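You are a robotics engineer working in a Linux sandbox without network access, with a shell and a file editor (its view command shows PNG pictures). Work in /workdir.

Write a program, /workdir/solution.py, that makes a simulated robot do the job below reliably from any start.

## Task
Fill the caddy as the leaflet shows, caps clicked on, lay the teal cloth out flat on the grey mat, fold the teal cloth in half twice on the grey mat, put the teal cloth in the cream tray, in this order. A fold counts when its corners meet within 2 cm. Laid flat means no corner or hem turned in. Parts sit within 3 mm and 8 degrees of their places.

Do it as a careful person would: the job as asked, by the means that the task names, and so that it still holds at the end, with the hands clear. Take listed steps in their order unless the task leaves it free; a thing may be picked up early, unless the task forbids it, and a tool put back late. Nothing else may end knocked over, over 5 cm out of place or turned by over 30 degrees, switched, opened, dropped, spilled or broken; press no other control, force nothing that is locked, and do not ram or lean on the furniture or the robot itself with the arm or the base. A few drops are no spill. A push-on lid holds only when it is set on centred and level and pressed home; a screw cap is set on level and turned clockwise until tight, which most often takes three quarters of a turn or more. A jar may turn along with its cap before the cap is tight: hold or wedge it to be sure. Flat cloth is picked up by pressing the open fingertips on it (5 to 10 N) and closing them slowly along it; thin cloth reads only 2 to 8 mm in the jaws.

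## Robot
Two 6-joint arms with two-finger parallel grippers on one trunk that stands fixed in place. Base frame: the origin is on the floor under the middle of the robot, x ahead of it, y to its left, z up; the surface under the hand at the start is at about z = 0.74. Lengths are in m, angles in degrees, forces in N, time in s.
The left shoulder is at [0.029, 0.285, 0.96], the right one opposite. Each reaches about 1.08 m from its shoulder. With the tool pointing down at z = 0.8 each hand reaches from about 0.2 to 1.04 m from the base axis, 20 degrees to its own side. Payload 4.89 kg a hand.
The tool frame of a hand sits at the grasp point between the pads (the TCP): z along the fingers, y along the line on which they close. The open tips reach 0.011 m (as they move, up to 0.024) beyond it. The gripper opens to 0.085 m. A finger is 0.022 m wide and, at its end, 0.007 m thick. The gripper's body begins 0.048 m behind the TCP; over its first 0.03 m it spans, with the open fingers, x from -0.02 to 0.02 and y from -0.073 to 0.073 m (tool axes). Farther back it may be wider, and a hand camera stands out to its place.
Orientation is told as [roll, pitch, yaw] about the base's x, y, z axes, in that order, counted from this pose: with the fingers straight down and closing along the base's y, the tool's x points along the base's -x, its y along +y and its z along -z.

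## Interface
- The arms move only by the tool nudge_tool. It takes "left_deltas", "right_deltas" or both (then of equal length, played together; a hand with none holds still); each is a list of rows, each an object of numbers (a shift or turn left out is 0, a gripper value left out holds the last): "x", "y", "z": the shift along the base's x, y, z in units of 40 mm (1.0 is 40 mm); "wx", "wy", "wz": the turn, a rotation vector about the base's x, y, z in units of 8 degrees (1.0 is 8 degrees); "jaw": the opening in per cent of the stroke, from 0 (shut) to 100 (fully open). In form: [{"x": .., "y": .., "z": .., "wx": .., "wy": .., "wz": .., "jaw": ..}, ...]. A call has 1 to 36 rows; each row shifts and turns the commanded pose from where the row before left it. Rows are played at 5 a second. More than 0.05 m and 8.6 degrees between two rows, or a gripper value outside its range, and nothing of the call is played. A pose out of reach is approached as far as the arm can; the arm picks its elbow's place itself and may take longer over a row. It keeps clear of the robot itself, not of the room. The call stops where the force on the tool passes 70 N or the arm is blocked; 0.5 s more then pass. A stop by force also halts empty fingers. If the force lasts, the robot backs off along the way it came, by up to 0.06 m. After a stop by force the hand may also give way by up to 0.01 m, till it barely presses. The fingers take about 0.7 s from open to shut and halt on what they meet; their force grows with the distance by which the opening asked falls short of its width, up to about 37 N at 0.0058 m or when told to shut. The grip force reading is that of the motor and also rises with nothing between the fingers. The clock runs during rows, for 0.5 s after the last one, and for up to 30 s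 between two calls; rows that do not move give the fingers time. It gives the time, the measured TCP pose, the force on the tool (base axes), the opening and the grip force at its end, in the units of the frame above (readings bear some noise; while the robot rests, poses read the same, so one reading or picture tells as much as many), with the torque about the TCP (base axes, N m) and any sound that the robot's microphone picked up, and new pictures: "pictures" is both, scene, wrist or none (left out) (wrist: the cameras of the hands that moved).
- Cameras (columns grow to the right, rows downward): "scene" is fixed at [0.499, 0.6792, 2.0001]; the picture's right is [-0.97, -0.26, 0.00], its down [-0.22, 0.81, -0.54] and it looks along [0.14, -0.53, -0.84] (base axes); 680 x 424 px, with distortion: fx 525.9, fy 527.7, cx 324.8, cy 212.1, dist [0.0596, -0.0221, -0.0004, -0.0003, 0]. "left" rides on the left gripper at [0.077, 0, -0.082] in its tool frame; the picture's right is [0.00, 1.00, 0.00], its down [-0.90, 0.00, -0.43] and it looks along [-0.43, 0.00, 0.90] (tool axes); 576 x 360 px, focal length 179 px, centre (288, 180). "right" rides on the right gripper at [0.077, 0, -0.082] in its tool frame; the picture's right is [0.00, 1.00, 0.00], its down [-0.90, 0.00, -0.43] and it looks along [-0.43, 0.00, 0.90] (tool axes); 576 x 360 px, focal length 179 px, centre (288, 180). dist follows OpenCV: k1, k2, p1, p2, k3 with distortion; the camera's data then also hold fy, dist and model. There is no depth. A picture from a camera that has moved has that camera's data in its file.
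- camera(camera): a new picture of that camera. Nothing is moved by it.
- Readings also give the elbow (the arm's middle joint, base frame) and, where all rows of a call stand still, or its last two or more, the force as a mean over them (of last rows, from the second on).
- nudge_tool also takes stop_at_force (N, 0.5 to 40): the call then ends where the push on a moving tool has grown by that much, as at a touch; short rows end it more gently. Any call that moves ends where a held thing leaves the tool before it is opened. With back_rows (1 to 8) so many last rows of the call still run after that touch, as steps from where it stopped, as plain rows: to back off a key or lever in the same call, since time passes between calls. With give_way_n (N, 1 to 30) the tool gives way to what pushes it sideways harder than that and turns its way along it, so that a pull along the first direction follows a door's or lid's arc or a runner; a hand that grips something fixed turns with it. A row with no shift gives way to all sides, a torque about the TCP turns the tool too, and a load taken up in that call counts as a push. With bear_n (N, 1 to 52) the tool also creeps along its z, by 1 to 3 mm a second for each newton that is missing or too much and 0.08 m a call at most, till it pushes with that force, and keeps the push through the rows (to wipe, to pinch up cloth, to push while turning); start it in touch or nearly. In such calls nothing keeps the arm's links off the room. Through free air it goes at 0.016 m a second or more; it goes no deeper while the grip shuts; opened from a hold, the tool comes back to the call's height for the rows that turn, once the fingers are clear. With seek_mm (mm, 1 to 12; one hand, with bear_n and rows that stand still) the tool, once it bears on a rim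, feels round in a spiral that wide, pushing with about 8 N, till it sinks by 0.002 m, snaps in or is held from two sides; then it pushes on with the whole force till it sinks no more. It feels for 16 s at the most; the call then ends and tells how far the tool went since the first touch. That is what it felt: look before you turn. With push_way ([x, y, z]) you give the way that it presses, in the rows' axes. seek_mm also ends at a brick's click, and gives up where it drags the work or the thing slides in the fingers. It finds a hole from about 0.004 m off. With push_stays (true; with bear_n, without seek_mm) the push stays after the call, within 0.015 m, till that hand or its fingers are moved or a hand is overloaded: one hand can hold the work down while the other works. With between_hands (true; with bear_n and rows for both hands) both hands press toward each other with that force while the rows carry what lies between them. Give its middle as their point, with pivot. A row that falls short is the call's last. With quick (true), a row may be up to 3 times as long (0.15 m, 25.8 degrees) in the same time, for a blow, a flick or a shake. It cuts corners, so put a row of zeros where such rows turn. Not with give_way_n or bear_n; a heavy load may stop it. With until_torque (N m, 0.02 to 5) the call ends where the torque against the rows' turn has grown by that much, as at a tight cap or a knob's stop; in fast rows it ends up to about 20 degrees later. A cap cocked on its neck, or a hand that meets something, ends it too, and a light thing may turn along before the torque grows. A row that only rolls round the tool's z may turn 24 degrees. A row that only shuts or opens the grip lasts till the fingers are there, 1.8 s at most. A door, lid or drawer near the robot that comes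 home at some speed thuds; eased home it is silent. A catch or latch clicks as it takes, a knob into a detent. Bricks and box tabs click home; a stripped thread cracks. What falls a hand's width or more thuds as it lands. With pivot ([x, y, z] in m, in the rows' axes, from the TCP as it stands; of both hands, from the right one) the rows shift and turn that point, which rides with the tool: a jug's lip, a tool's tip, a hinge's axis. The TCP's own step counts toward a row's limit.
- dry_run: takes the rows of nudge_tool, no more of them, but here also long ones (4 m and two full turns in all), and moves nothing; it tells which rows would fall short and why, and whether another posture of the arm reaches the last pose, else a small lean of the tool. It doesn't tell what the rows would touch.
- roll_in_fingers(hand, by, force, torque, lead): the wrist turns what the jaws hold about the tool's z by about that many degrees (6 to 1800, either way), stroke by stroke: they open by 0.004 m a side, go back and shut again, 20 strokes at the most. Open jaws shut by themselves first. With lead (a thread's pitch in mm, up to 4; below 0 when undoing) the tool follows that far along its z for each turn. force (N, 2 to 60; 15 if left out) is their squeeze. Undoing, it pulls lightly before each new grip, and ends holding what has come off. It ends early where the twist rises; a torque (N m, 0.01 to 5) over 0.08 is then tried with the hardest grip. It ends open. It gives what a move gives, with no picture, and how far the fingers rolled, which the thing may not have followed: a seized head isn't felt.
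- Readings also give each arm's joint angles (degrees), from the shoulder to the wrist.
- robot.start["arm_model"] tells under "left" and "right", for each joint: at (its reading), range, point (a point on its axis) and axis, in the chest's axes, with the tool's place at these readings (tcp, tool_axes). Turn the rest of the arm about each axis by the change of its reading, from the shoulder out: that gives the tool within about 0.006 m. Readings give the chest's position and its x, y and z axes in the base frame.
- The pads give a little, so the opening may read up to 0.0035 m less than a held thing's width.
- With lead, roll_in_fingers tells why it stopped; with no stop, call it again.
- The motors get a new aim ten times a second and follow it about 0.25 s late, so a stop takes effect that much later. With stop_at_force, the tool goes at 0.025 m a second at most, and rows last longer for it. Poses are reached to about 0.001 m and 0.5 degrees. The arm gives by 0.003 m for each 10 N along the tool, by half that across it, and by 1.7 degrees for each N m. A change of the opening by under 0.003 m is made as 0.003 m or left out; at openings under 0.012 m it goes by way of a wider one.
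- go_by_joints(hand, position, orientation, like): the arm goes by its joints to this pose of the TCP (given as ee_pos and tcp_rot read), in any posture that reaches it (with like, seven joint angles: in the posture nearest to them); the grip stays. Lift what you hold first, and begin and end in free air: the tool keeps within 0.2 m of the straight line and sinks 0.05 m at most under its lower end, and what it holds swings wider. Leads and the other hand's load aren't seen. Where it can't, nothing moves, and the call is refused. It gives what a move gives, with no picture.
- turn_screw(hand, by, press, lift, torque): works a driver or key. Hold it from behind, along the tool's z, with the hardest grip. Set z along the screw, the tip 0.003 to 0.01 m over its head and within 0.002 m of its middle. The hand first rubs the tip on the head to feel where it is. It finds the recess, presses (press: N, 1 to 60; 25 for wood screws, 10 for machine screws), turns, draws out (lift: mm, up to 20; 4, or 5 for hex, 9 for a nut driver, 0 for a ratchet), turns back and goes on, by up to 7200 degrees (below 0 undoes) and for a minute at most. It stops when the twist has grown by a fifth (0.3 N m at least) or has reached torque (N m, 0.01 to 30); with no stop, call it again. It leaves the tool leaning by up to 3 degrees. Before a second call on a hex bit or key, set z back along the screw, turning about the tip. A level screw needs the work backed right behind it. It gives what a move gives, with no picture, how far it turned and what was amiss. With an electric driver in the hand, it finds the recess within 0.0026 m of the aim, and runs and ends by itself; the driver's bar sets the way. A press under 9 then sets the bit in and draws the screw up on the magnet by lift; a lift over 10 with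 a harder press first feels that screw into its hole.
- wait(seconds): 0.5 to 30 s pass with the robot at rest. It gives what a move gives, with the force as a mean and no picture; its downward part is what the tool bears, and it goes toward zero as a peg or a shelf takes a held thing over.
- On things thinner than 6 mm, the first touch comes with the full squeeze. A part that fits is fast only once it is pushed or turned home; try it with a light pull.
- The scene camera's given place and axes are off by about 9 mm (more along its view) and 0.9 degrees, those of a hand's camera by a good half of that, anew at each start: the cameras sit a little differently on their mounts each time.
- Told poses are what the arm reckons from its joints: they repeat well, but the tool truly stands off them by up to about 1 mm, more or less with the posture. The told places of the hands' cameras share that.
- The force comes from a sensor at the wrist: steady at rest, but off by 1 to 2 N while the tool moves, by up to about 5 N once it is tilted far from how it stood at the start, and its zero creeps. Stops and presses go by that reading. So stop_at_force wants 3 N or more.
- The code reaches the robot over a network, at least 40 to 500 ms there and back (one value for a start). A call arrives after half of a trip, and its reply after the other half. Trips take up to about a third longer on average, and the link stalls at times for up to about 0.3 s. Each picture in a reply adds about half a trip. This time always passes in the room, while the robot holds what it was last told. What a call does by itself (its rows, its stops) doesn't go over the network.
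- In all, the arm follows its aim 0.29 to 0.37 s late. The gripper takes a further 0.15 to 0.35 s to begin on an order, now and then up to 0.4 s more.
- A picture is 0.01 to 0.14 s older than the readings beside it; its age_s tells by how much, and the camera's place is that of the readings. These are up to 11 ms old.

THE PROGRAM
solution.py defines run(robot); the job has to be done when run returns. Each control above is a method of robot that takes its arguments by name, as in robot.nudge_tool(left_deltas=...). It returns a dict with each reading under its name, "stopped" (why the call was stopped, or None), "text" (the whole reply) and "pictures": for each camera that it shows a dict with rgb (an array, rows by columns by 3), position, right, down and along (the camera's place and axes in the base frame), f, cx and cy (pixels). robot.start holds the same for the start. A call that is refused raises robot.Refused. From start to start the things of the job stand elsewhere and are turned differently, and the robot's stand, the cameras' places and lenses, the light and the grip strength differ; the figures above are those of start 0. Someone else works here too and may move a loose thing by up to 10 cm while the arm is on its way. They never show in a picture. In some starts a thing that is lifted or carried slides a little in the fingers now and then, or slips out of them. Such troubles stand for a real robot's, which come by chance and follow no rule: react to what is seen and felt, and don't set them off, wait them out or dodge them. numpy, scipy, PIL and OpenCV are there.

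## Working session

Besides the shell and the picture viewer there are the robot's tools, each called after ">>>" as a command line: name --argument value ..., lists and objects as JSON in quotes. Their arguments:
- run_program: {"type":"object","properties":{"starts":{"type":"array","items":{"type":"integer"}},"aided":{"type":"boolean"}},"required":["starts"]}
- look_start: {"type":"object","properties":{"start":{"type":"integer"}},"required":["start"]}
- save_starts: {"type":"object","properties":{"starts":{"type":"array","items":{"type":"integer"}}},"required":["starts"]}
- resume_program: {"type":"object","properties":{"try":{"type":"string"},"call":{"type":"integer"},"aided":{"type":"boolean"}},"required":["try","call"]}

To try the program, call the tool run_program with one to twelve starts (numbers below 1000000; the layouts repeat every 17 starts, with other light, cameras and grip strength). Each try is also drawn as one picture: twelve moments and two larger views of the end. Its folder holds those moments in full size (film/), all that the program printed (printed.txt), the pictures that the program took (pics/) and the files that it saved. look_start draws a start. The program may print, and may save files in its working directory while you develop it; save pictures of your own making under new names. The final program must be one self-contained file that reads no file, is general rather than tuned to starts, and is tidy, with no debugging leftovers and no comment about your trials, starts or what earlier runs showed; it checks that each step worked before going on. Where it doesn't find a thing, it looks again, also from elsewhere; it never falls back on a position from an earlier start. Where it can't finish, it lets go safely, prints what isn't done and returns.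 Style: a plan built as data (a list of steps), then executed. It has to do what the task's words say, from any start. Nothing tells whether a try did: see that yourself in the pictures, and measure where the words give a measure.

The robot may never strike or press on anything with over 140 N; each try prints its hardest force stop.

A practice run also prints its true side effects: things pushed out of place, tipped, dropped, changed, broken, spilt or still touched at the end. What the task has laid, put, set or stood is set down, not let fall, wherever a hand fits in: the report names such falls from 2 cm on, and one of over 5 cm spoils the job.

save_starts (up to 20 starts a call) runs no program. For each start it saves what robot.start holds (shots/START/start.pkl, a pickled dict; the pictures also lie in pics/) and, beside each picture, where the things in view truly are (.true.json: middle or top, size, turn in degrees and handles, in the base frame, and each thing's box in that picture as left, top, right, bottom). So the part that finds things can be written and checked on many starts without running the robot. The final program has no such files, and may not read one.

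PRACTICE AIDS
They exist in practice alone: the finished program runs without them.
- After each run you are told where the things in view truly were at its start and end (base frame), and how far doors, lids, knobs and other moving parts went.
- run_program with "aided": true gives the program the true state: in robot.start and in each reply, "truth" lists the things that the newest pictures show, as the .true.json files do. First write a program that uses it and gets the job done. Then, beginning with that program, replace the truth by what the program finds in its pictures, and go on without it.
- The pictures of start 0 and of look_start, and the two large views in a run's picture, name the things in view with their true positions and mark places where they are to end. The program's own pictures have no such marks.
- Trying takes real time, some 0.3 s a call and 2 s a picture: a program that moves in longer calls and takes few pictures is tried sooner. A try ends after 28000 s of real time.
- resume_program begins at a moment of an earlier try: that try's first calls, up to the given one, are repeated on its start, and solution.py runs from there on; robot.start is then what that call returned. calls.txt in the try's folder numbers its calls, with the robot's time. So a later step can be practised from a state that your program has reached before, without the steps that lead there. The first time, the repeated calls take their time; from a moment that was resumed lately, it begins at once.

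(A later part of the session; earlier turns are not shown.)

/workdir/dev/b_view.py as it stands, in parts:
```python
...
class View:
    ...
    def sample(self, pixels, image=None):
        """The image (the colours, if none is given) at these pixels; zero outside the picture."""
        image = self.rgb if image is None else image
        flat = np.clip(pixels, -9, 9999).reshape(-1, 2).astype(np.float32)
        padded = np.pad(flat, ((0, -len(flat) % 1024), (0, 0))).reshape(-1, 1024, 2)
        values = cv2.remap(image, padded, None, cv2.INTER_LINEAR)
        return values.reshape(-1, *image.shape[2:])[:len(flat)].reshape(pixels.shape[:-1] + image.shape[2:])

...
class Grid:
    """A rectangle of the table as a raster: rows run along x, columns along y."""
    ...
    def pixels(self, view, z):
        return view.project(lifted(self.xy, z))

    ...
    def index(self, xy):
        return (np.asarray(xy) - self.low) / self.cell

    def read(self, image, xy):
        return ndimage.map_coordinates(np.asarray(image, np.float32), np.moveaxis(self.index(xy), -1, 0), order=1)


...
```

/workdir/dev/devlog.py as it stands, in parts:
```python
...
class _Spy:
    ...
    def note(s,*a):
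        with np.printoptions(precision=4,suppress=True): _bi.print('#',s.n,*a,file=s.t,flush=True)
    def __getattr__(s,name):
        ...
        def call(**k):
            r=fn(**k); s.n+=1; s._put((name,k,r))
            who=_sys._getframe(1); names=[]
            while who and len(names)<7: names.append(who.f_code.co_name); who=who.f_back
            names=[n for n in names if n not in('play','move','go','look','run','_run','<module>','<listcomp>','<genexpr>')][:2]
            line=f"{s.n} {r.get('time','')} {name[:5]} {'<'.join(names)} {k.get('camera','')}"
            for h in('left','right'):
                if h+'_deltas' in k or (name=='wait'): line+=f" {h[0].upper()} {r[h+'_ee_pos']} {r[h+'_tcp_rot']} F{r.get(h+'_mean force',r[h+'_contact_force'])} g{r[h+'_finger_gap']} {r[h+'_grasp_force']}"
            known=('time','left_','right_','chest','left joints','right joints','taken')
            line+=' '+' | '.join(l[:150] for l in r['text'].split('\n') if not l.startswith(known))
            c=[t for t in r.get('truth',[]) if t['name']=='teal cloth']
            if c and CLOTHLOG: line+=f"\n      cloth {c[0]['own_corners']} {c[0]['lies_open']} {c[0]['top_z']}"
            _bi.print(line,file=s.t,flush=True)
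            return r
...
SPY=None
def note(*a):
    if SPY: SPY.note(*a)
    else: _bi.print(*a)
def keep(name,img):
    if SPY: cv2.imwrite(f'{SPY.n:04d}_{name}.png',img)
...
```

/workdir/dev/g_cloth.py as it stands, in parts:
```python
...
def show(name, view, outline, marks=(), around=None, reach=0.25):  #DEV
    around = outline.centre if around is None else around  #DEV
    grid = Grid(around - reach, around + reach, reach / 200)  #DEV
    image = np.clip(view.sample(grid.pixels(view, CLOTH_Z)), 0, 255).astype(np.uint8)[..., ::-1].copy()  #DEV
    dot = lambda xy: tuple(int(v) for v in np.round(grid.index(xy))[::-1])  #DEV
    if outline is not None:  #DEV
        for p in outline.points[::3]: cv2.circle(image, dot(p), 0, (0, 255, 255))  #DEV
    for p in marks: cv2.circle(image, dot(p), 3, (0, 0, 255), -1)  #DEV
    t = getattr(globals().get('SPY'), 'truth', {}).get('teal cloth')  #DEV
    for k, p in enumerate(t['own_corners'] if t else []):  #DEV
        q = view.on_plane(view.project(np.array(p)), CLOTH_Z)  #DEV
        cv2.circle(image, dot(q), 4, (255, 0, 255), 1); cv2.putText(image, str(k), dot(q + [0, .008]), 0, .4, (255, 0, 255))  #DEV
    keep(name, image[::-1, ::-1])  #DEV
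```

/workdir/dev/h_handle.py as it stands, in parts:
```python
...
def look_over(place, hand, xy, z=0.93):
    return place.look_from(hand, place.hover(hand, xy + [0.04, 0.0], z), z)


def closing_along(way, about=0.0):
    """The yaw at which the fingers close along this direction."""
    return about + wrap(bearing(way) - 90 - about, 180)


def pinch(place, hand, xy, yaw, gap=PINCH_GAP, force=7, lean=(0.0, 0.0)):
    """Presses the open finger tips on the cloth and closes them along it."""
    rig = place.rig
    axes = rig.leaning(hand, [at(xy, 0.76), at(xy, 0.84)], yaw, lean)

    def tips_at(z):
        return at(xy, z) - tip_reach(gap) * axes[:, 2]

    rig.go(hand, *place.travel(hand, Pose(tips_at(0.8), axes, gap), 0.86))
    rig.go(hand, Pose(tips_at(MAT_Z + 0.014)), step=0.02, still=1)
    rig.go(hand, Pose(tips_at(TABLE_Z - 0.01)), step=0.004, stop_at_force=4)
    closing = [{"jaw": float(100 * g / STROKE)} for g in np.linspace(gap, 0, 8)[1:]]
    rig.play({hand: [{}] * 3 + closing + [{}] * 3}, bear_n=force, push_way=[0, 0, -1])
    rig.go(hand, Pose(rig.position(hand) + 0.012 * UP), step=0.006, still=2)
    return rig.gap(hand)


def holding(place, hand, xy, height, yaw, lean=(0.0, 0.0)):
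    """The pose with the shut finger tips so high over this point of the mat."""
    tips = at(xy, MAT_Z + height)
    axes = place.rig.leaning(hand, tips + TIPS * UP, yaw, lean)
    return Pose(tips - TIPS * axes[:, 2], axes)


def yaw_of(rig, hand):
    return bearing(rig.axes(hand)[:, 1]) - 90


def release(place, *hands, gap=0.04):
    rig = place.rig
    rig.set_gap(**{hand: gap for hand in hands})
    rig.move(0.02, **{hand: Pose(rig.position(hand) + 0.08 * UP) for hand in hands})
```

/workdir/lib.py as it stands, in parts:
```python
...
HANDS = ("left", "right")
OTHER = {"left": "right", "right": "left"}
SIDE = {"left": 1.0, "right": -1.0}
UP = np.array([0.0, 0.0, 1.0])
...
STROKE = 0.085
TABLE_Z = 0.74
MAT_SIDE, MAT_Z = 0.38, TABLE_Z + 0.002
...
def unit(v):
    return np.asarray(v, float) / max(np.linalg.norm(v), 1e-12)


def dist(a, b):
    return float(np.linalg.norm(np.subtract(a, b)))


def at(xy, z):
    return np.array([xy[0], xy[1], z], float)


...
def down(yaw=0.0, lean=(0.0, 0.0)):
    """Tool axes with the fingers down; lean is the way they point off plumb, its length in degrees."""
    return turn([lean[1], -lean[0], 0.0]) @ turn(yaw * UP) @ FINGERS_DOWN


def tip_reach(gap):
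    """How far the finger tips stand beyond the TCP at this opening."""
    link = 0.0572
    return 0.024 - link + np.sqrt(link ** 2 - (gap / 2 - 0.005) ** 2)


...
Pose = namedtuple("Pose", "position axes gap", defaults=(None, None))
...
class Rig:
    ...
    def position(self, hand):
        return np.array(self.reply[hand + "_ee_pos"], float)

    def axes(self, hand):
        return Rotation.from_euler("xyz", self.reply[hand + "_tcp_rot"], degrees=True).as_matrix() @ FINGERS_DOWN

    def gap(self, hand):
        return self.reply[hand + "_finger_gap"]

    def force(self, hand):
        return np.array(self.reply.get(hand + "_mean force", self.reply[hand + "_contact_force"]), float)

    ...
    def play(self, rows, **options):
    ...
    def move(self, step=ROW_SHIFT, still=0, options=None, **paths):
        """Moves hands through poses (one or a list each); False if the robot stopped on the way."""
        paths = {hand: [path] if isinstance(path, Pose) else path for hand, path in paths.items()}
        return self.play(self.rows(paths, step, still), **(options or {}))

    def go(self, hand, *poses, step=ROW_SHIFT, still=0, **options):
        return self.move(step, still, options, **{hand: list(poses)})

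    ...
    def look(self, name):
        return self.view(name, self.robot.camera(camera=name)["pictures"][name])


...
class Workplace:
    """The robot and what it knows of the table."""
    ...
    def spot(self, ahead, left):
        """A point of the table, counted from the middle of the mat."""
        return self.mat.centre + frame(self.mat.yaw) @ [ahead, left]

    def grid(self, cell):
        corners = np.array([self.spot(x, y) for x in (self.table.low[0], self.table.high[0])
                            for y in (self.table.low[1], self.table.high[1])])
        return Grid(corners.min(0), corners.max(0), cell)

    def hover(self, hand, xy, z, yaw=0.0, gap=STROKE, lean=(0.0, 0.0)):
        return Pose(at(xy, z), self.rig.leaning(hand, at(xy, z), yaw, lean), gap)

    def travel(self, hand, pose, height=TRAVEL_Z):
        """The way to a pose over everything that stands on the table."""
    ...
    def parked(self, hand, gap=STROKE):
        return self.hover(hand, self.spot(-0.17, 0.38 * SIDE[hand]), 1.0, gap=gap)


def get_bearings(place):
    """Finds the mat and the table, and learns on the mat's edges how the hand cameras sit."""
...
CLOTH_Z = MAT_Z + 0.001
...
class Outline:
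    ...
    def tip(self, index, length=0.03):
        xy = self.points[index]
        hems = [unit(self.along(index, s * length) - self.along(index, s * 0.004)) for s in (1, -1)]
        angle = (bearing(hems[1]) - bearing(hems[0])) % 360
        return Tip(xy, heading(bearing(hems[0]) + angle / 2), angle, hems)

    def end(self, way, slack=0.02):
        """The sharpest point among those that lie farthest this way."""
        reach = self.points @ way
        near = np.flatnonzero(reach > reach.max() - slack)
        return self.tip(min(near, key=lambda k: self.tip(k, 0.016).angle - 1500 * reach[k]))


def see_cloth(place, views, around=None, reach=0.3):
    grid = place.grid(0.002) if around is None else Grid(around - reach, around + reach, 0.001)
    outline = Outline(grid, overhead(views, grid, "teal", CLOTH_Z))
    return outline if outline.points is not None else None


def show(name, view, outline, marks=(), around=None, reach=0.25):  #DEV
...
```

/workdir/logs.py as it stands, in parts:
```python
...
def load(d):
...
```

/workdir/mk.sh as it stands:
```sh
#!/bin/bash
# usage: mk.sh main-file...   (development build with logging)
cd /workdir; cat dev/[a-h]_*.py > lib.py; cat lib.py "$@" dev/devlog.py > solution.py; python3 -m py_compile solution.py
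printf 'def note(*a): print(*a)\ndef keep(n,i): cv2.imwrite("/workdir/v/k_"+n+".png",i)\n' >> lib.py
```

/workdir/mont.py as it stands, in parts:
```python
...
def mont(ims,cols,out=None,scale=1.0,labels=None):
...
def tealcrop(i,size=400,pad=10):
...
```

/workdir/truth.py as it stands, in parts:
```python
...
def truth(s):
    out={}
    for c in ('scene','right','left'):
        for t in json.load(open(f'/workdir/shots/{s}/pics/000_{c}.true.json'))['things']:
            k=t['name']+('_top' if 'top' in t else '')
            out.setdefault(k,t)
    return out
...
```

View /workdir/v/a.png

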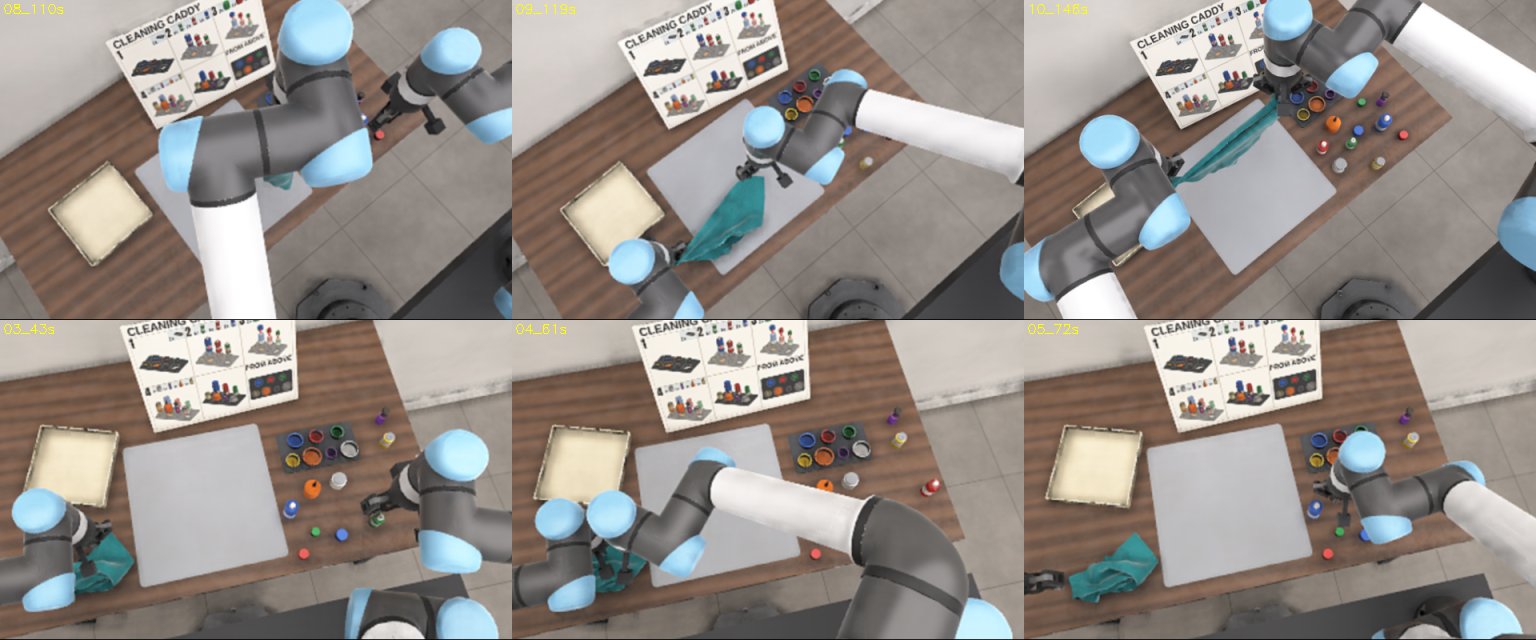

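```bash
cd /workdir && cat >> dev/devlog.py <<'E'
def resume(robot, folder):
    import os
    L=[]
    with open('/workdir/runs/'+folder+'/log.pkl','rb') as f:
        while len(L)<60:
            try: e=_pickle.load(f)
            except Exception: break
            for p in (e[2].get('pictures') or {}).values():
                if 'png' in p: p['rgb']=cv2.imdecode(p.pop('png'),1)
            L.append(e)
    class Fake:
        start=L[0][2]; n=0
        def __getattr__(s,name):
            def call(**k):
                s.n+=1; return L[s.n][2]
            return call
    place=Workplace(Fake()); get_bearings(place)
    place.rig.robot=robot; place.rig.reply=robot.wait(seconds=0.5)
    return place
def cloth_truth(place,name='scene'):
    place.rig.look(name); t=SPY.truth['teal cloth']; return np.array(t['own_corners'])
E
python3 - <<'E'
import re
s=open('/workdir/dev/h_handle.py').read()
s=s.replace('''    rig.go(hand, Pose(rig.position(hand) + 0.012 * UP), step=0.006, still=2)
''','''    rig.go(hand, Pose(rig.position(hand) + 0.012 * UP, gap=0.0), step=0.006, still=2)
''')
open('/workdir/dev/h_handle.py','w').write(s)
E
cat > dev/x_c2.py <<'E'
def run(robot):
    place=resume(robot,'008_start7'); rig=place.rig
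    view=look_over(place,'right',place.spot(0,0),.93)
    o=see_cloth(place,[view],place.spot(-.05,0)); tip=o.end(np.array([1.,0])); note(tip)
    rig.go('left',holding(place,'left',place.spot(-.14,.24),.05,yaw_of(rig,'left')))
    view=look_over(place,'right',place.spot(-.02,0),.9)
    o=see_cloth(place,[view],place.spot(-.05,0)); tip=o.end(unit([1.,-.5])); note(tip)
    show('triangle',view,o,[tip.xy],place.spot(-.05,0))
    note('gap',pinch(place,'right',tip.xy+.028*tip.inward,closing_along(tip.inward),gap=.028))
    def both(x,h,w): return {hd:holding(place,hd,place.spot(x,w/2*SIDE[hd]),h,yaw_of(rig,hd)) for hd in HANDS}
    w=.2
    rig.move(**both(0.0,.34,w),still=3); note(rig.force('left'),rig.force('right'))
    for ww in np.arange(w,.3,.01):
        rig.move(**both(0.0,.34,ww),still=3); f=rig.force('right')[1]-rig.force('left')[1]; note('stretch',ww,f,rig.gap('left'),rig.gap('right'))
        if f>2: break
    rig.look('scene')
    ww-=.01
    rig.move(.025,**both(0.13,.30,ww),still=3); rig.move(.02,**both(0.13,.26,ww)); rig.move(.02,**both(-.08,.05,ww));rig.move(.02,**both(-.14,.01,ww))
    rig.look('scene')
    release(place,'right','left')
    rig.go('left',*place.travel('left',place.parked('left')))
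    view=look_over(place,'right',place.spot(-.04,0),.98)
    o=see_cloth(place,[view],place.spot(0,0)); note(o.area)
    show('flat',view,o,[],place.spot(0,0))
E
./mk.sh dev/x_c2.py
```

```text
(no output)
```

>>> resume_program --try "runs/008_start7" --call 75 --aided true

```text
start 7: the program ran to its end; ended at 212 s after 27 calls; force stops 1, the hardest at 97 N; side effects: none; picture: runs/009_start7/film.png
truly, at the start (base frame, m): screen spray bottle middle [0.615, -0.355, 0.782], turned -11.0 degrees; alcohol bottle middle [0.666, -0.18, 0.777], turned 173.0 degrees; lens polish bottle middle [0.626, -0.241, 0.773], turned 179.0 degrees; swab tube middle [0.533, -0.264, 0.767], turned -130.0 degrees; air blower middle [0.706, -0.242, 0.781], turned 11.0 degrees; lens brush middle [0.672, -0.407, 0.775], turned -35.0 degrees; cleaning putty pot middle [0.598, -0.175, 0.761], turned -55.0 degrees; blue bottle cap middle [0.645, -0.292, 0.75], turned -116.0 degrees; red bottle cap middle [0.551, -0.386, 0.75], turned -134.0 degrees; green bottle cap middle [0.707, -0.36, 0.75], turned 160.0 degrees; teal cloth middle [0.618, 0.364, 0.759], its own corners [[0.577, 0.454, 0.775], [0.615, 0.402, 0.741], [0.693, 0.324, 0.741], [0.624, 0.435, 0.76]], 24% lying open; grey mat top [0.733, 0.065, 0.742], turned -90.0 degrees; cream tray top [0.875, 0.391, 0.744], turned -86.0 degrees; cleaning caddy middle [0.816, -0.275, 0.75], turned -90.0 degrees; cream tray middle [0.875, 0.391, 0.751], turned -86.0 degrees
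truly, at the end (base frame, m): screen spray bottle middle [0.615, -0.355, 0.782], turned -11.0 degrees; alcohol bottle middle [0.669, -0.167, 0.777], turned 169.0 degrees; lens polish bottle middle [0.626, -0.241, 0.773], turned 179.0 degrees; swab tube middle [0.533, -0.264, 0.767], turned -130.0 degrees; air blower middle [0.706, -0.242, 0.781], turned 11.0 degrees; lens brush middle [0.672, -0.407, 0.775], turned -35.0 degrees; cleaning putty pot middle [0.598, -0.175, 0.761], turned -55.0 degrees; blue bottle cap middle [0.645, -0.292, 0.75], turned -116.0 degrees; green bottle cap middle [0.707, -0.36, 0.75], turned 160.0 degrees; teal cloth middle [0.69, 0.073, 0.745], its own corners [[0.598, 0.198, 0.768], [0.808, 0.224, 0.748], [0.841, -0.062, 0.743], [0.621, -0.056, 0.745]], 81% lying open; grey mat top [0.733, 0.065, 0.742], turned -90.0 degrees; cream tray top [0.875, 0.391, 0.744], turned -86.0 degrees; leaflet middle [1.044, -0.098, 0.873], turned -100.0 degrees; cream tray middle [0.875, 0.391, 0.751], turned -86.0 degrees; cleaning caddy middle [0.816, -0.275, 0.75], turned -90.0 degrees
real 98
```

```bash
cd /workdir && cut -c1-210 runs/009_start7/log.txt | grep -v "^      cloth" | head -50; python3 - <<'E'
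from mont import *
import glob
d='runs/009_start7/'
fs=sorted(glob.glob(d+'0*_*.png'))+[tealcrop(f) for f in sorted(glob.glob(d+'pics/*scene.png'))[-2:]]
mont(fs,4,'v/a.png')
E
```

```text
# 0 Square(centre=array([0.7325, 0.0662]), yaw=np.float64(0.15242709922118702)) (array([-0.2338, -0.6103]), array([0.4605, 0.5802])) [array([-0.0002, -0.003 , -0.0066, -0.2537,  0.4484, -0.1966]), array([-0.002
1 159.9 wait resume<_run_code  L [0.5521, 0.2235, 0.7807] [-0.1, 0.0, -3.2] F[-0.13, -0.12, 0.62] g0.0028 34.7 R [0.7729, 0.0162, 0.9301] [-0.1, -0.3, 0.1] F[-0.38, 0.03, 0.17] g0.0853 0.1 stops so far: 1, the 
2 161.2 nudge look_from<look_over  R [0.7731, 0.0664, 0.9307] [-0.1, 0.4, 0.2] F[-0.1, -0.4, -0.3] g0.0853 0.0 stops so far: 1, the hardest at 97 N
3  camer look_from<look_over right 
# 3 Tip(xy=array([0.7443, 0.0896]), inward=array([-0.9913, -0.1316]), angle=96.25868230049463, hems=[array([-0.7596,  0.6504]), array([-0.5637, -0.826 ])])
4 162.8 nudge _run_code  L [0.5914, 0.306, 0.8157] [0.5, 0.1, -3.2] F[-0.5, -0.3, -0.1] g0.0028 35.1 stops so far: 1, the hardest at 97 N
5 164.0 nudge look_from<look_over  R [0.7521, 0.066, 0.9003] [0.0, -0.3, -0.4] F[-0.4, -0.3, 0.2] g0.0853 0.0 stops so far: 1, the hardest at 97 N
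6  camer look_from<look_over right 
# 6 Tip(xy=array([0.7345, 0.1248]), inward=array([-0.9834,  0.1815]), angle=95.35675782549794, hems=[array([-0.5279,  0.8493]), array([-0.7963, -0.6049])])
7 167.3 nudge pinch  R [0.7068, 0.1302, 0.8234] [0.1, 0.1, 79.7] F[-0.2, -0.6, 0.7] g0.0285 0.0 stops so far: 1, the hardest at 97 N
8 168.8 nudge pinch  R [0.7077, 0.1294, 0.779] [0.2, 0.1, 79.7] F[-0.5, 0.4, 0.4] g0.0285 0.0 stops so far: 1, the hardest at 97 N
9 170.6 nudge pinch  R [0.7071, 0.1296, 0.7669] [0.1, 0.2, 79.6] F[-0.9, 0.3, 1.6] g0.0285 0.0 stops so far: 1, the hardest at 97 N | stopped in row 6 (right hand): the force on the tool changed by as much as w
10 180.1 nudge pinch<_run_code  R [0.7088, 0.1301, 0.767] [-0.6, 0.0, 79.4] F[1.67, -0.87, 6.72] g0.0025 5.7 stops so far: 1, the hardest at 97 N
11 181.7 nudge pinch  R [0.7072, 0.1299, 0.7742] [0.1, 0.2, 79.4] F[-0.43, 0.22, 0.51] g0.0025 4.8 stops so far: 1, the hardest at 97 N
# 11 gap 0.0025
12 185.0 nudge _run_code<_run_module_as_main  L [0.7311, 0.1665, 1.1057] [0.0, -0.2, -3.2] F[-0.31, -0.21, 0.41] g0.0028 34.8 R [0.7327, -0.0334, 1.1066] [-0.1, 0.0, 79.5] F[-0.44, -0.02, 0.58] g0.0025 5.1 stop
# 12 [-0.31 -0.21  0.41] [-0.44 -0.02  0.58]
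13 186.6 nudge _run_code<_run_module_as_main  L [0.7328, 0.1665, 1.1057] [0.1, -0.2, -3.2] F[-0.23, 0.1, 0.28] g0.0028 34.5 R [0.7335, -0.0343, 1.1055] [-0.1, 0.0, 79.5] F[-0.48, 0.28, 0.16] g0.0025 5.1 stops s
# 13 stretch 0.2 0.18000000000000002 0.0028 0.0025
14 188.1 nudge _run_code<_run_module_as_main  L [0.7325, 0.1707, 1.1056] [0.0, 0.5, -3.1] F[-0.16, -0.11, 0.05] g0.0028 35.2 R [0.7325, -0.0388, 1.106] [-0.1, 0.0, 79.5] F[-0.19, 0.2, 0.32] g0.0025 4.7 stops so
# 14 stretch 0.21000000000000002 0.31 0.0028 0.0025
15 189.7 nudge _run_code<_run_module_as_main  L [0.7322, 0.1759, 1.1053] [-0.3, 0.1, -3.1] F[-0.15, -0.49, 0.23] g0.0028 35.0 R [0.7333, -0.0435, 1.1059] [0.4, -0.3, 79.5] F[-0.4, 0.65, 0.3] g0.0025 5.2 stops s
# 15 stretch 0.22000000000000003 1.1400000000000001 0.0028 0.0025
16 191.2 nudge _run_code<_run_module_as_main  L [0.7319, 0.1811, 1.1064] [0.0, -0.2, -3.1] F[-0.13, -2.3, 0.43] g0.0028 34.6 R [0.732, -0.0486, 1.1058] [-0.1, -0.3, 79.5] F[0.06, 2.87, -0.01] g0.0025 4.9 stops 
# 16 stretch 0.23000000000000004 5.17 0.0028 0.0025
17  camer _run_code<_run_module_as_main scene 
18 194.0 nudge _run_code<_run_module_as_main  L [0.8623, 0.1768, 1.0658] [0.1, -0.2, -3.1] F[-0.44, 0.12, 0.72] g0.0028 34.2 R [0.8592, -0.0455, 1.0652] [-7.9, -5.1, 80.2] F[0.01, -0.69, -0.02] g0.0025 4.8 stop
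19 195.4 nudge _run_code<_run_module_as_main  L [0.8619, 0.1766, 1.0264] [0.2, 0.0, -3.1] F[-0.5, -0.1, 0.0] g0.0028 34.8 R [0.8595, -0.0454, 1.0259] [-8.3, -5.9, 79.7] F[-0.1, -0.3, -0.1] g0.0025 4.9 stops so 
20 199.1 nudge _run_code<_run_module_as_main  L [0.6518, 0.1764, 0.8162] [0.2, 0.0, -3.1] F[-0.1, 0.2, 0.9] g0.0028 34.3 R [0.6527, -0.0435, 0.8159] [0.1, -0.1, 78.9] F[-0.1, 0.2, 0.4] g0.0025 5.0 stops so far:
21 200.7 nudge _run_code<_run_module_as_main  L [0.5932, 0.1762, 0.7764] [-0.2, -0.1, -3.0] F[2.6, 0.0, 4.0] g0.0028 35.1 R [0.5932, -0.0445, 0.7777] [0.0, -0.2, 78.9] F[1.0, 0.7, 5.1] g0.0028 6.0 stops so far:
22  camer _run_code<_run_module_as_main scene 
23 203.3 nudge set_gap<release  L [0.5931, 0.1758, 0.7773] [-0.2, -0.2, -3.0] F[0.86, -0.04, 0.62] g0.04 0.0 R [0.5929, -0.0442, 0.7783] [0.2, -0.1, 78.9] F[0.17, 0.08, 0.48] g0.0403 0.1 stops so far: 1, the ha
24 204.9 nudge release<_run_code  L [0.5924, 0.1764, 0.855] [-0.3, 0.4, -3.0] F[-0.1, 0.5, -0.1] g0.04 0.1 R [0.5926, -0.0448, 0.8553] [0.1, -0.1, 78.9] F[-0.2, 0.5, 0.1] g0.0403 0.1 stops so far: 1, the hardes
25 207.6 nudge _run_code  L [0.561, 0.4458, 0.9997] [0.1, -0.3, -0.4] F[-0.3, 0.3, 0.6] g0.0853 0.0 stops so far: 1, the hardest at 97 N
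26 211.4 nudge look_from<look_over  R [0.7327, 0.0663, 0.9791] [-0.5, 0.0, 0.1] F[-0.3, 0.5, 0.3] g0.0849 0.0 stops so far: 1, the hardest at 97 N
27  camer look_from<look_over right 
# 27 0.07105
```

View /workdir/v/a.png

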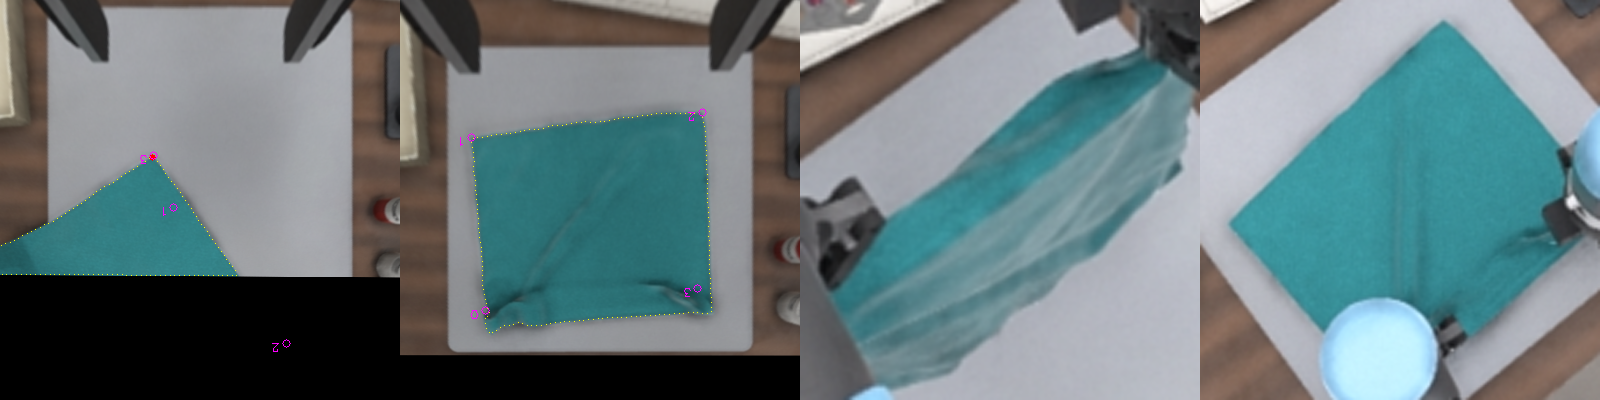

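```bash
cd /workdir && tail -3 runs/009_start7/calls.txt | cut -c1-150; python3 - <<'E'
s=open('/workdir/dev/devlog.py').read()
s=s.replace("if not l.startswith(known))","if not l.startswith(known+('stops so far','hardest')))")
s=s.replace("l[:150]","l.replace('the force on the tool changed by as much as was asked; the commanded pose now lies on the row','TOUCH@').split('@')[0][:150]")
open('/workdir/dev/devlog.py','w').write(s)
s=open('/workdir/dev/g_cloth.py').read()
s=s.replace("    keep(name, image[::-1, ::-1])  #DEV","    keep(name, image)  #DEV").replace(".astype(np.uint8)[..., ::-1].copy()  #DEV",".astype(np.uint8)[::-1, ::-1, ::-1].copy()  #DEV").replace("tuple(int(v) for v in np.round(grid.index(xy))[::-1])","tuple(399 - int(v) for v in np.round(grid.index(xy))[::-1])")
open('/workdir/dev/g_cloth.py','w').write(s)
E
cat > dev/x_c3.py <<'E'
def overview(place,name,hand='left'):
    rig=place.rig
    rig.go(OTHER[hand],*place.travel(OTHER[hand],place.parked(OTHER[hand])))
    view=look_over(place,hand,place.spot(-.04,0),.98)
    o=see_cloth(place,[view],place.spot(0,0)); note(name,o.area,SPY.truth['teal cloth'])
    show(name,view,o,[],place.spot(0,0))
    return o
def corners(o): return {(a,b):o.end(unit([a,b]),.01) for a in (1,-1) for b in (1,-1)}
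def run(robot):
    place=resume(robot,'008_start7'); rig=place.rig
    o=overview(place,'before','right'); c=corners(o)
    for way,mode in ((1,'bis'),(-1,'x'),(1,'y')):
        rig.move(**{h:place.travel(h,place.hover(h,place.spot(0.0,.17*SIDE[h]),.9)) for h in HANDS})
        spots={}
        for h in HANDS:
            t=c[way,int(SIDE[h])]
            if mode=='bis': spots[h]=t.xy+.03*t.inward; yaw=closing_along(t.inward)
            if mode=='x': spots[h]=t.xy+[-.022*way,-.014*SIDE[h]]; yaw=-90*SIDE[h]
            if mode=='y': spots[h]=t.xy+[-.014*way,-.022*SIDE[h]]; yaw=0
            note('gap',pinch(place,h,spots[h],yaw,gap=.026))
        w=dist(*spots.values())
        def both(x,h,w=w): return {hd:holding(place,hd,place.spot(x,w/2*SIDE[hd]),h,yaw_of(rig,hd)) for hd in HANDS}
        rig.move(**both(0.0,.2)); rig.move(**both(-.13*way,.32),still=3); note(rig.force('left'),rig.force('right'))
        rig.look('scene')
        rig.move(.02,**both(-.13*way,.27)); rig.move(.02,**both(.06*way,.07));rig.move(.02,**both(.12*way,.02)); rig.move(.02,**both(.125*way,.008),still=2)
        rig.look('scene')
        release(place,'right','left',gap=.03)
        o=overview(place,mode); c=corners(o)
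E
./mk.sh dev/x_c3.py
```

```text
100 207.6 s nudge_tool
101 211.4 s nudge_tool
102 211.5 s camera
```

>>> resume_program --try "runs/009_start7" --call 102 --aided true

```text
start 7: the program ran to its end; ended at 370 s after 76 calls; force stops 0; side effects: none; picture: runs/010_start7/film.png
truly, at the start (base frame, m): screen spray bottle middle [0.615, -0.355, 0.782], turned -11.0 degrees; alcohol bottle middle [0.666, -0.18, 0.777], turned 173.0 degrees; lens polish bottle middle [0.626, -0.241, 0.773], turned 179.0 degrees; swab tube middle [0.533, -0.264, 0.767], turned -130.0 degrees; air blower middle [0.706, -0.242, 0.781], turned 11.0 degrees; lens brush middle [0.672, -0.407, 0.775], turned -35.0 degrees; cleaning putty pot middle [0.598, -0.175, 0.761], turned -55.0 degrees; blue bottle cap middle [0.645, -0.292, 0.75], turned -116.0 degrees; red bottle cap middle [0.551, -0.386, 0.75], turned -134.0 degrees; green bottle cap middle [0.707, -0.36, 0.75], turned 160.0 degrees; teal cloth middle [0.618, 0.364, 0.759], its own corners [[0.577, 0.454, 0.775], [0.615, 0.402, 0.741], [0.693, 0.324, 0.741], [0.624, 0.435, 0.76]], 24% lying open; grey mat top [0.733, 0.065, 0.742], turned -90.0 degrees; cream tray top [0.875, 0.391, 0.744], turned -86.0 degrees; cleaning caddy middle [0.816, -0.275, 0.75], turned -90.0 degrees; cream tray middle [0.875, 0.391, 0.751], turned -86.0 degrees
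truly, at the end (base frame, m): screen spray bottle middle [0.615, -0.355, 0.782], turned -11.0 degrees; alcohol bottle middle [0.669, -0.167, 0.777], turned 169.0 degrees; lens polish bottle middle [0.626, -0.241, 0.773], turned 179.0 degrees; swab tube middle [0.533, -0.264, 0.767], turned -130.0 degrees; air blower middle [0.706, -0.242, 0.781], turned 11.0 degrees; lens brush middle [0.672, -0.407, 0.775], turned -35.0 degrees; cleaning putty pot middle [0.598, -0.175, 0.761], turned -55.0 degrees; blue bottle cap middle [0.645, -0.292, 0.75], turned -116.0 degrees; red bottle cap middle [0.551, -0.386, 0.75], turned -134.0 degrees; green bottle cap middle [0.707, -0.36, 0.75], turned 160.0 degrees; teal cloth middle [0.732, 0.087, 0.751], its own corners [[0.603, 0.113, 0.75], [0.788, 0.151, 0.743], [0.873, -0.004, 0.743], [0.621, -0.03, 0.758]], 60% lying open; grey mat top [0.733, 0.065, 0.742], turned -90.0 degrees; cream tray top [0.875, 0.391, 0.744], turned -86.0 degrees; cleaning caddy middle [0.816, -0.275, 0.75], turned -90.0 degrees; leaflet middle [1.044, -0.098, 0.873], turned -100.0 degrees; cream tray middle [0.875, 0.391, 0.751], turned -86.0 degrees
real 332
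```

```bash
cd /workdir && grep -E "^#|pinch<_run|  L .* R " runs/010_start7/log.txt | cut -c1-200 | sed 's/_run_code//g;s/<_run_module_as_main//' | head -48; python3 - <<'E'
from mont import *
import glob
d='runs/010_start7/'
sc=[tealcrop(f) for f in sorted(glob.glob(d+'pics/*scene.png'))[-6:]]
o=sorted(glob.glob(d+'0*_*.png'))[1:]
mont([sc[0],sc[1],o[0],sc[2],sc[3],o[1],sc[4],sc[5],o[2]],3,'v/a.png')
E
```

```text
# 0 Square(centre=array([0.7325, 0.0662]), yaw=np.float64(0.15242709922118702)) (array([-0.2338, -0.6103]), array([0.4605, 0.5802])) [array([-0.0002, -0.003 , -0.0066, -0.2537,  0.4484, -0.1966]), arr
1 213.5 wait resume<  L [0.5613, 0.4451, 0.9995] [0.3, -0.3, -0.4] F[-0.73, 0.56, 0.73] g0.0853 0.0 R [0.7326, 0.0662, 0.9794] [-0.4, 0.0, 0.1] F[-0.3, 0.0, 0.16] g0.0849 0.1 
# 4 before 0.071009 {'name': 'teal cloth', 'centre': [0.69, 0.073, 0.745], 'corners': [[0.573, 0.189, 0.773], [0.591, -0.072, 0.748], [0.841, -0.062, 0.743], [0.808, 0.224, 0.748]], 'top_z': 0.78, 'ow
5 218.4 nudge   L [0.7315, 0.2359, 0.8993] [-0.1, 0.0, 0.1] F[0.2, 0.1, 0.2] g0.0853 0.0 R [0.733, -0.1033, 0.8996] [-0.1, 0.1, 0.1] F[0.2, 0.0, 0.3] g0.0849 0.0 
9 227.2 nudge pinch<  L [0.7901, 0.2023, 0.7671] [0.2, 0.2, -36.7] F[0.19, 1.22, 6.67] g0.0019 28.7 
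# 10 gap 0.0019
14 239.7 nudge pinch<  R [0.8162, -0.0415, 0.767] [-0.1, -0.2, 48.2] F[0.1, -1.15, 6.75] g0.0 28.1 
# 15 gap 0.0
16 242.8 nudge   L [0.7317, 0.1879, 0.9652] [-0.1, 0.1, -36.7] F[-0.1, -0.5, -1.2] g0.0019 28.4 R [0.7325, -0.0562, 0.9652] [0.0, -0.2, 48.2] F[0.0, 0.3, -0.1] g0.0 28.3 
17 245.2 nudge   L [0.6023, 0.1888, 1.0861] [-0.1, 0.0, -36.7] F[-0.23, -0.17, 0.13] g0.0019 28.6 R [0.6031, -0.0568, 1.0864] [-0.1, 0.1, 48.2] F[-0.98, 0.18, 0.28] g0.0 2
# 17 [-0.23 -0.17  0.13] [-0.98  0.18  0.28]
19 246.8 nudge   L [0.6025, 0.1882, 1.0356] [-0.1, 0.0, -36.7] F[-0.2, 0.0, 1.0] g0.0019 28.6 R [0.6029, -0.0563, 1.0353] [-0.1, 0.2, 48.2] F[0.0, 0.5, 0.9] g0.0 28.3 
20 250.3 nudge   L [0.7906, 0.1881, 0.8362] [0.2, -0.1, -36.7] F[0.1, -0.3, 0.3] g0.0019 28.5 R [0.7931, -0.056, 0.8361] [0.4, 0.1, 48.2] F[-0.4, 0.7, 0.6] g0.0 28.5 
21 251.8 nudge   L [0.853, 0.189, 0.7849] [0.2, -0.1, -36.6] F[-0.5, -0.3, 0.5] g0.0019 28.0 R [0.8525, -0.0557, 0.7854] [0.0, -0.3, 48.2] F[-0.3, 0.0, 0.9] g0.0 27.7 
22 253.2 nudge   L [0.8568, 0.1889, 0.7743] [-0.2, -0.1, -36.7] F[-0.18, -0.04, 0.6] g0.0019 28.7 R [0.8578, -0.0557, 0.7732] [-0.1, 0.2, 48.2] F[-0.08, 0.12, 0.28] g0.0 2
24 255.0 nudge set_gap<release  L [0.8568, 0.1888, 0.7743] [-0.2, 0.4, -36.7] F[-0.21, -0.53, 1.12] g0.0301 0.1 R [0.8578, -0.0557, 0.7734] [-0.1, 0.2, 48.2] F[-0.24, 0.19, 0.34] g0.0301 0.0 
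25 256.5 nudge release<  L [0.8571, 0.1888, 0.8539] [-0.1, 0.2, -36.7] F[-0.1, -0.1, 0.3] g0.0301 0.1 R [0.8583, -0.0558, 0.8532] [-0.1, 0.2, 48.2] F[-0.4, 0.0, 0.3] g0.0301 0.1 
# 28 bis 0.030729999999999997 {'name': 'teal cloth', 'centre': [0.703, 0.157, 0.757], 'corners': [[0.616, 0.218, 0.764], [0.595, 0.058, 0.764], [0.873, 0.161, 0.751], [0.87, 0.202, 0.743]], 'top_z': 0
29 265.9 nudge   L [0.7325, 0.2359, 0.9] [0.0, 0.0, 0.0] F[-0.8, -0.3, 0.3] g0.0853 0.0 R [0.7326, -0.1033, 0.9002] [0.0, 0.0, 0.1] F[-0.6, 0.8, 0.9] g0.0853 0.0 
33 280.9 nudge pinch<  L [0.6454, 0.2163, 0.7685] [-0.1, -0.1, -89.9] F[-0.23, 0.44, 6.67] g0.0 4.8 
# 34 gap 0.0
38 293.6 nudge pinch<  R [0.6073, 0.0788, 0.7678] [-0.1, -0.3, 90.2] F[-2.29, -0.7, 6.88] g0.0121 20.8 
# 39 gap 0.0109
40 297.3 nudge   L [0.7317, 0.1379, 0.9656] [-0.1, 0.0, -89.8] F[-0.1, -0.5, -0.3] g0.0 4.1 R [0.7327, -0.0058, 0.9655] [0.1, -0.1, 89.7] F[-0.6, 0.8, -0.5] g0.0109 34.5 
41 299.7 nudge   L [0.8608, 0.139, 1.0854] [4.8, -1.6, -89.9] F[-0.07, -0.02, 1.06] g0.0 4.0 R [0.8571, -0.0078, 1.0842] [-13.2, -6.7, 90.7] F[-0.03, -1.15, -0.39] g0.0105
# 41 [-0.07 -0.02  1.06] [-0.03 -1.15 -0.39]
43 301.4 nudge   L [0.8623, 0.138, 1.0362] [0.2, -0.2, -89.8] F[0.4, 0.2, -0.3] g0.0 3.6 R [0.8592, -0.0071, 1.0358] [-8.8, -4.8, 89.3] F[0.1, -0.9, -0.3] g0.0105 35.0 
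44 305.0 nudge   L [0.6716, 0.1387, 0.8359] [-0.2, 0.2, -89.8] F[0.4, 0.0, 1.0] g0.0 4.2 R [0.6731, -0.005, 0.8362] [-0.2, 0.1, 88.9] F[0.2, -0.3, -0.3] g0.0109 34.7 
45 306.5 nudge   L [0.6123, 0.1364, 0.7858] [0.2, -0.1, -89.8] F[0.2, -0.2, 0.6] g0.0 4.5 R [0.613, -0.0062, 0.7856] [0.2, -0.2, 88.8] F[-0.3, 0.0, 0.4] g0.0109 34.6 
46 307.9 nudge   L [0.6074, 0.1378, 0.7735] [0.1, -0.1, -89.8] F[0.56, 0.29, 0.78] g0.0 4.4 R [0.6074, -0.0052, 0.7738] [-0.2, 0.1, 88.8] F[0.27, -0.02, 0.54] g0.0109 34.5
48 309.7 nudge set_gap<release  L [0.6075, 0.1377, 0.7736] [-0.3, 0.2, -89.8] F[0.53, 0.37, 0.72] g0.0301 0.1 R [0.6074, -0.0052, 0.7739] [-0.2, 0.1, 88.8] F[-0.1, -0.09, 0.55] g0.0295 0.0 
49 311.2 nudge release<  L [0.6072, 0.1376, 0.854] [-0.3, 0.2, -89.8] F[0.0, 0.1, 0.1] g0.0301 0.0 R [0.6071, -0.0055, 0.853] [-0.3, 0.1, 88.8] F[0.0, 0.2, -0.2] g0.0295 0.1 
# 52 x 0.029962 {'name': 'teal cloth', 'centre': [0.742, 0.019, 0.754], 'corners': [[0.594, 0.016, 0.745], [0.602, -0.024, 0.746], [0.858, -0.047, 0.748], [0.848, 0.119, 0.749]], 'top_z': 0.777, 'own_
53 321.6 nudge   L [0.7312, 0.2358, 0.9004] [0.1, -0.1, 0.0] F[0.2, -0.3, 0.8] g0.0853 0.1 R [0.7327, -0.1037, 0.9005] [0.2, 0.0, 0.0] F[-0.5, 0.4, 0.5] g0.0853 0.1 
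57 330.7 nudge pinch<  L [0.8425, 0.0961, 0.7681] [0.0, -0.3, 0.0] F[-0.47, 0.77, 6.6] g0.0077 22.2 
# 58 gap 0.0025
62 345.5 nudge pinch<  R [0.8373, -0.0389, 0.7669] [0.0, -0.2, 0.1] F[-0.99, 2.46, 6.82] g0.0012 12.9 
# 63 gap 0.0012
64 349.2 nudge   L [0.7316, 0.1343, 0.9655] [0.1, -0.1, 0.0] F[0.5, 0.3, 0.3] g0.0025 3.9 R [0.7319, -0.0011, 0.9661] [0.0, 0.2, 0.1] F[-0.1, -0.2, 0.2] g0.0012 12.5 
65 351.5 nudge   L [0.602, 0.1333, 1.0866] [0.0, 0.2, 0.0] F[0.22, 0.02, 0.45] g0.0025 3.9 R [0.6032, -0.0018, 1.0853] [0.1, 0.1, 0.1] F[-0.78, -0.03, 0.32] g0.0012 12.7 
# 65 [0.22 0.02 0.45] [-0.78 -0.03  0.32]
67 353.1 nudge   L [0.6027, 0.1338, 1.0355] [0.0, 0.3, 0.0] F[0.7, -0.6, 1.2] g0.0025 4.2 R [0.6029, -0.0017, 1.0362] [0.1, 0.1, 0.0] F[-0.8, 0.0, 0.1] g0.0012 12.3 
68 356.7 nudge   L [0.7918, 0.1336, 0.8353] [-0.1, -0.4, 0.0] F[0.2, -1.1, 0.8] g0.0025 4.3 R [0.7926, -0.0013, 0.8355] [-0.3, -0.1, 0.0] F[-0.5, -0.2, -0.1] g0.0012 12.9 
69 358.2 nudge   L [0.8517, 0.135, 0.7858] [0.0, 0.0, -0.1] F[-0.8, 0.7, 1.0] g0.0025 4.2 R [0.8525, -0.0014, 0.7866] [0.1, -0.3, 0.0] F[-0.6, -0.7, 0.6] g0.0012 12.8 
70 359.6 nudge   L [0.8579, 0.1343, 0.7743] [0.0, -0.1, -0.1] F[0.25, -0.4, 0.73] g0.0025 4.1 R [0.8585, -0.0014, 0.7735] [0.0, 0.3, 0.0] F[-0.63, -0.28, 0.89] g0.0012 12.
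72 361.4 nudge set_gap<release  L [0.8578, 0.1343, 0.7744] [0.0, -0.1, -0.1] F[0.38, -0.62, 0.28] g0.0295 0.0 R [0.8581, -0.0014, 0.7726] [0.0, 0.3, 0.0] F[-0.41, -0.24, 0.53] g0.0301 0.0 
73 362.9 nudge release<  L [0.8576, 0.1343, 0.8539] [0.0, -0.1, -0.1] F[-0.1, 0.1, 0.0] g0.0295 0.0 R [0.8584, -0.0013, 0.8521] [0.0, 0.2, 0.0] F[-1.0, 0.1, -0.3] g0.0301 0.2 
# 76 y 0.054089 {'name': 'teal cloth', 'centre': [0.732, 0.087, 0.751], 'corners': [[0.6, 0.139, 0.77], [0.621, -0.03, 0.758], [0.873, -0.004, 0.743], [0.871, 0.14, 0.76]], 'top_z': 0.783, 'own_corner
```

View /workdir/v/a.png

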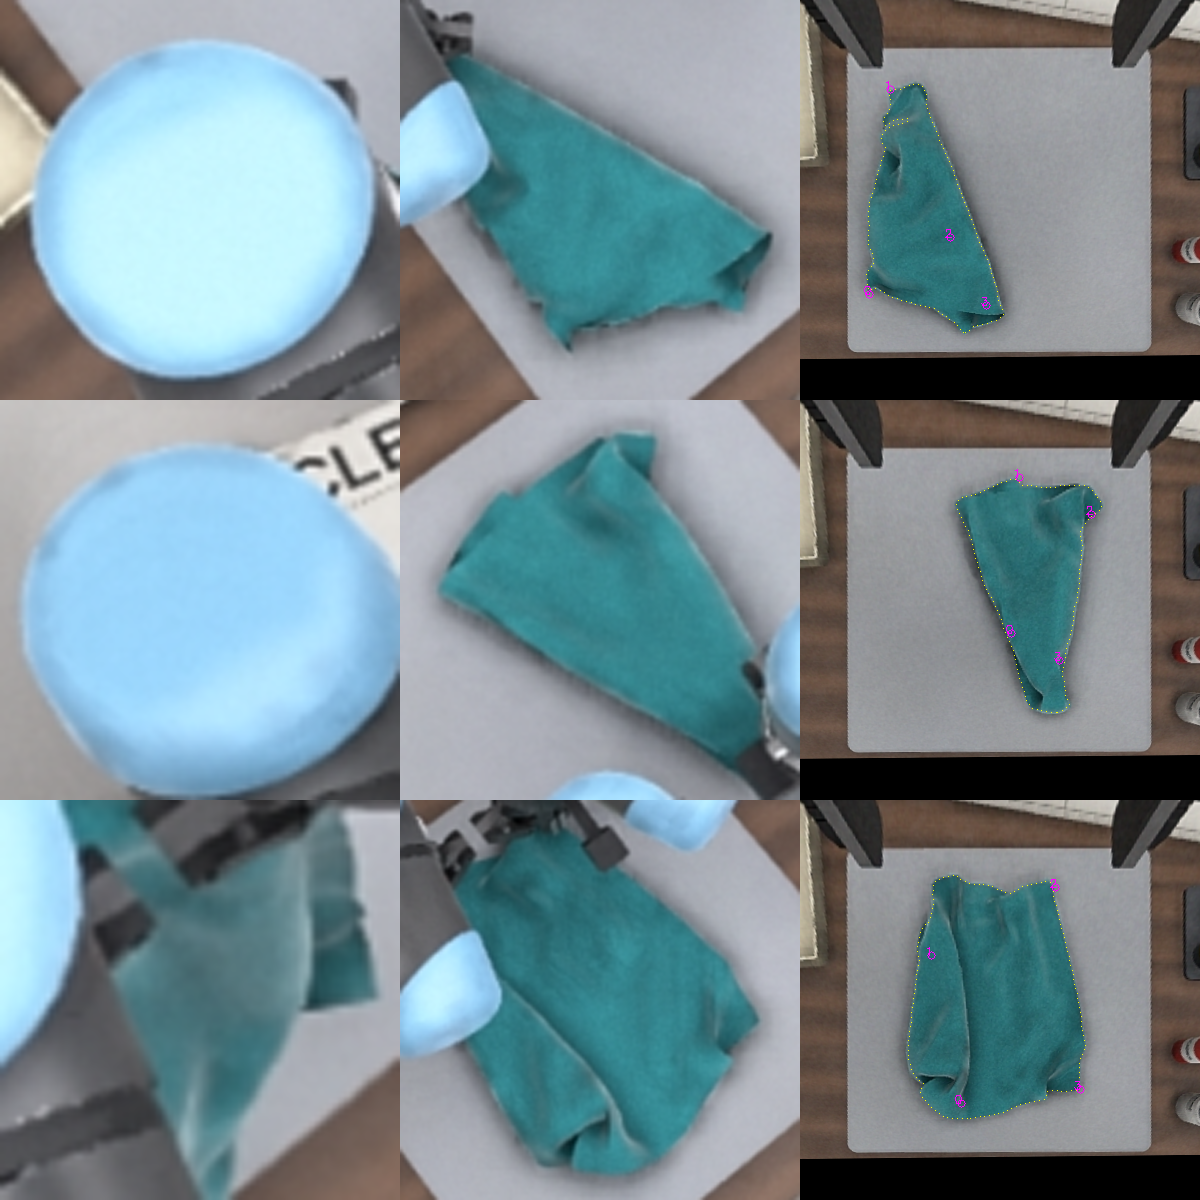

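```bash
cd /workdir && cat > dev/x_c4.py <<'E'
import os
def trial(place,hand,xy,yaw,gap,force,name,steps=8,undo=True):
    rig=place.rig; axes=down(yaw)
    def tips_at(z): return at(xy, z) - tip_reach(gap) * axes[:, 2]
    rig.go(hand, Pose(tips_at(0.8), axes, gap), Pose(tips_at(MAT_Z + 0.012)), still=1)
    rig.go(hand, Pose(tips_at(TABLE_Z - 0.01)), step=0.004, stop_at_force=4)
    t0=rig.reply['time']
    if steps==1:
        rig.play({hand: [{}] * 3}, bear_n=force, push_way=[0, 0, -1]); rig.play({hand:[{'jaw':0.0}]})
    else:
        closing = [{"jaw": float(100 * g / STROKE)} for g in np.linspace(gap, 0, steps)[1:]]
        rig.play({hand: [{}] * 3 + closing + [{}] * 3}, bear_n=force, push_way=[0, 0, -1])
    a=(rig.gap(hand),rig.reply[hand+'_grasp_force'],round(rig.force(hand)[2],1),round(rig.reply['time']-t0,1))
    rig.go(hand, Pose(rig.position(hand) + 0.03 * UP), step=0.01, still=1)
    b=(rig.gap(hand),rig.reply[hand+'_grasp_force'])
    v=rig.look(hand); im1=np.clip(v.raw[130:330,188:388,::-1],0,255).astype(np.uint8)
    rig.go(hand, Pose(tips_at(MAT_Z + 0.008)), step=0.01)
    rig.go(hand, Pose(tips_at(TABLE_Z - 0.01)), step=0.004, stop_at_force=3)
    rig.play({hand:[{'jaw':100*(gap+.004)/STROKE}]})
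    rig.go(hand, Pose(tips_at(0.8)),step=.02); 
    v=rig.look(hand)
    g=Grid(xy-.07,xy+.07,.0007); im2=np.clip(v.sample(g.pixels(v,CLOTH_Z)),0,255).astype(np.uint8)[::-1,::-1,::-1][:200,:200]
    im=np.vstack([im1,im2]).copy(); cv2.putText(im,f'{name} g{gap*1000:.0f} f{force} {b[0]*1000:.1f}',(2,195),0,.45,(0,255,255))
    keep('t',im); note('TRIAL',name,yaw,gap,force,steps,a,b)
def run(robot):
    k=0
    while True:
        try: os.mkdir(f'/tmp/var_c4_{k}'); break
        except FileExistsError: k+=1
    note('variant',k)
    place=resume(robot,'008_start7'); rig=place.rig; rng=np.random.default_rng(k)
    hand='right'
    pts=[(x,y) for x in (.66,.72,.78) for y in (0.0,.07,.15)]
    for i,(gap,force,steps) in enumerate([(g,f,s) for f,s in ([(7,8),(10,8)] if k%2==0 else [(5,8),(7,1)]) for g in (.022,.028,.034,.042,.05,.028,.034)]):
        xy=np.array(pts[(i*4)%9])+rng.uniform(-.012,.012,2)
        trial(place,hand,xy,rng.choice([0,45,-45,85]),gap,force,'in',steps)
E
./mk.sh dev/x_c4.py; rm -rf /tmp/var_c4_*
```

```text
(no output)
```

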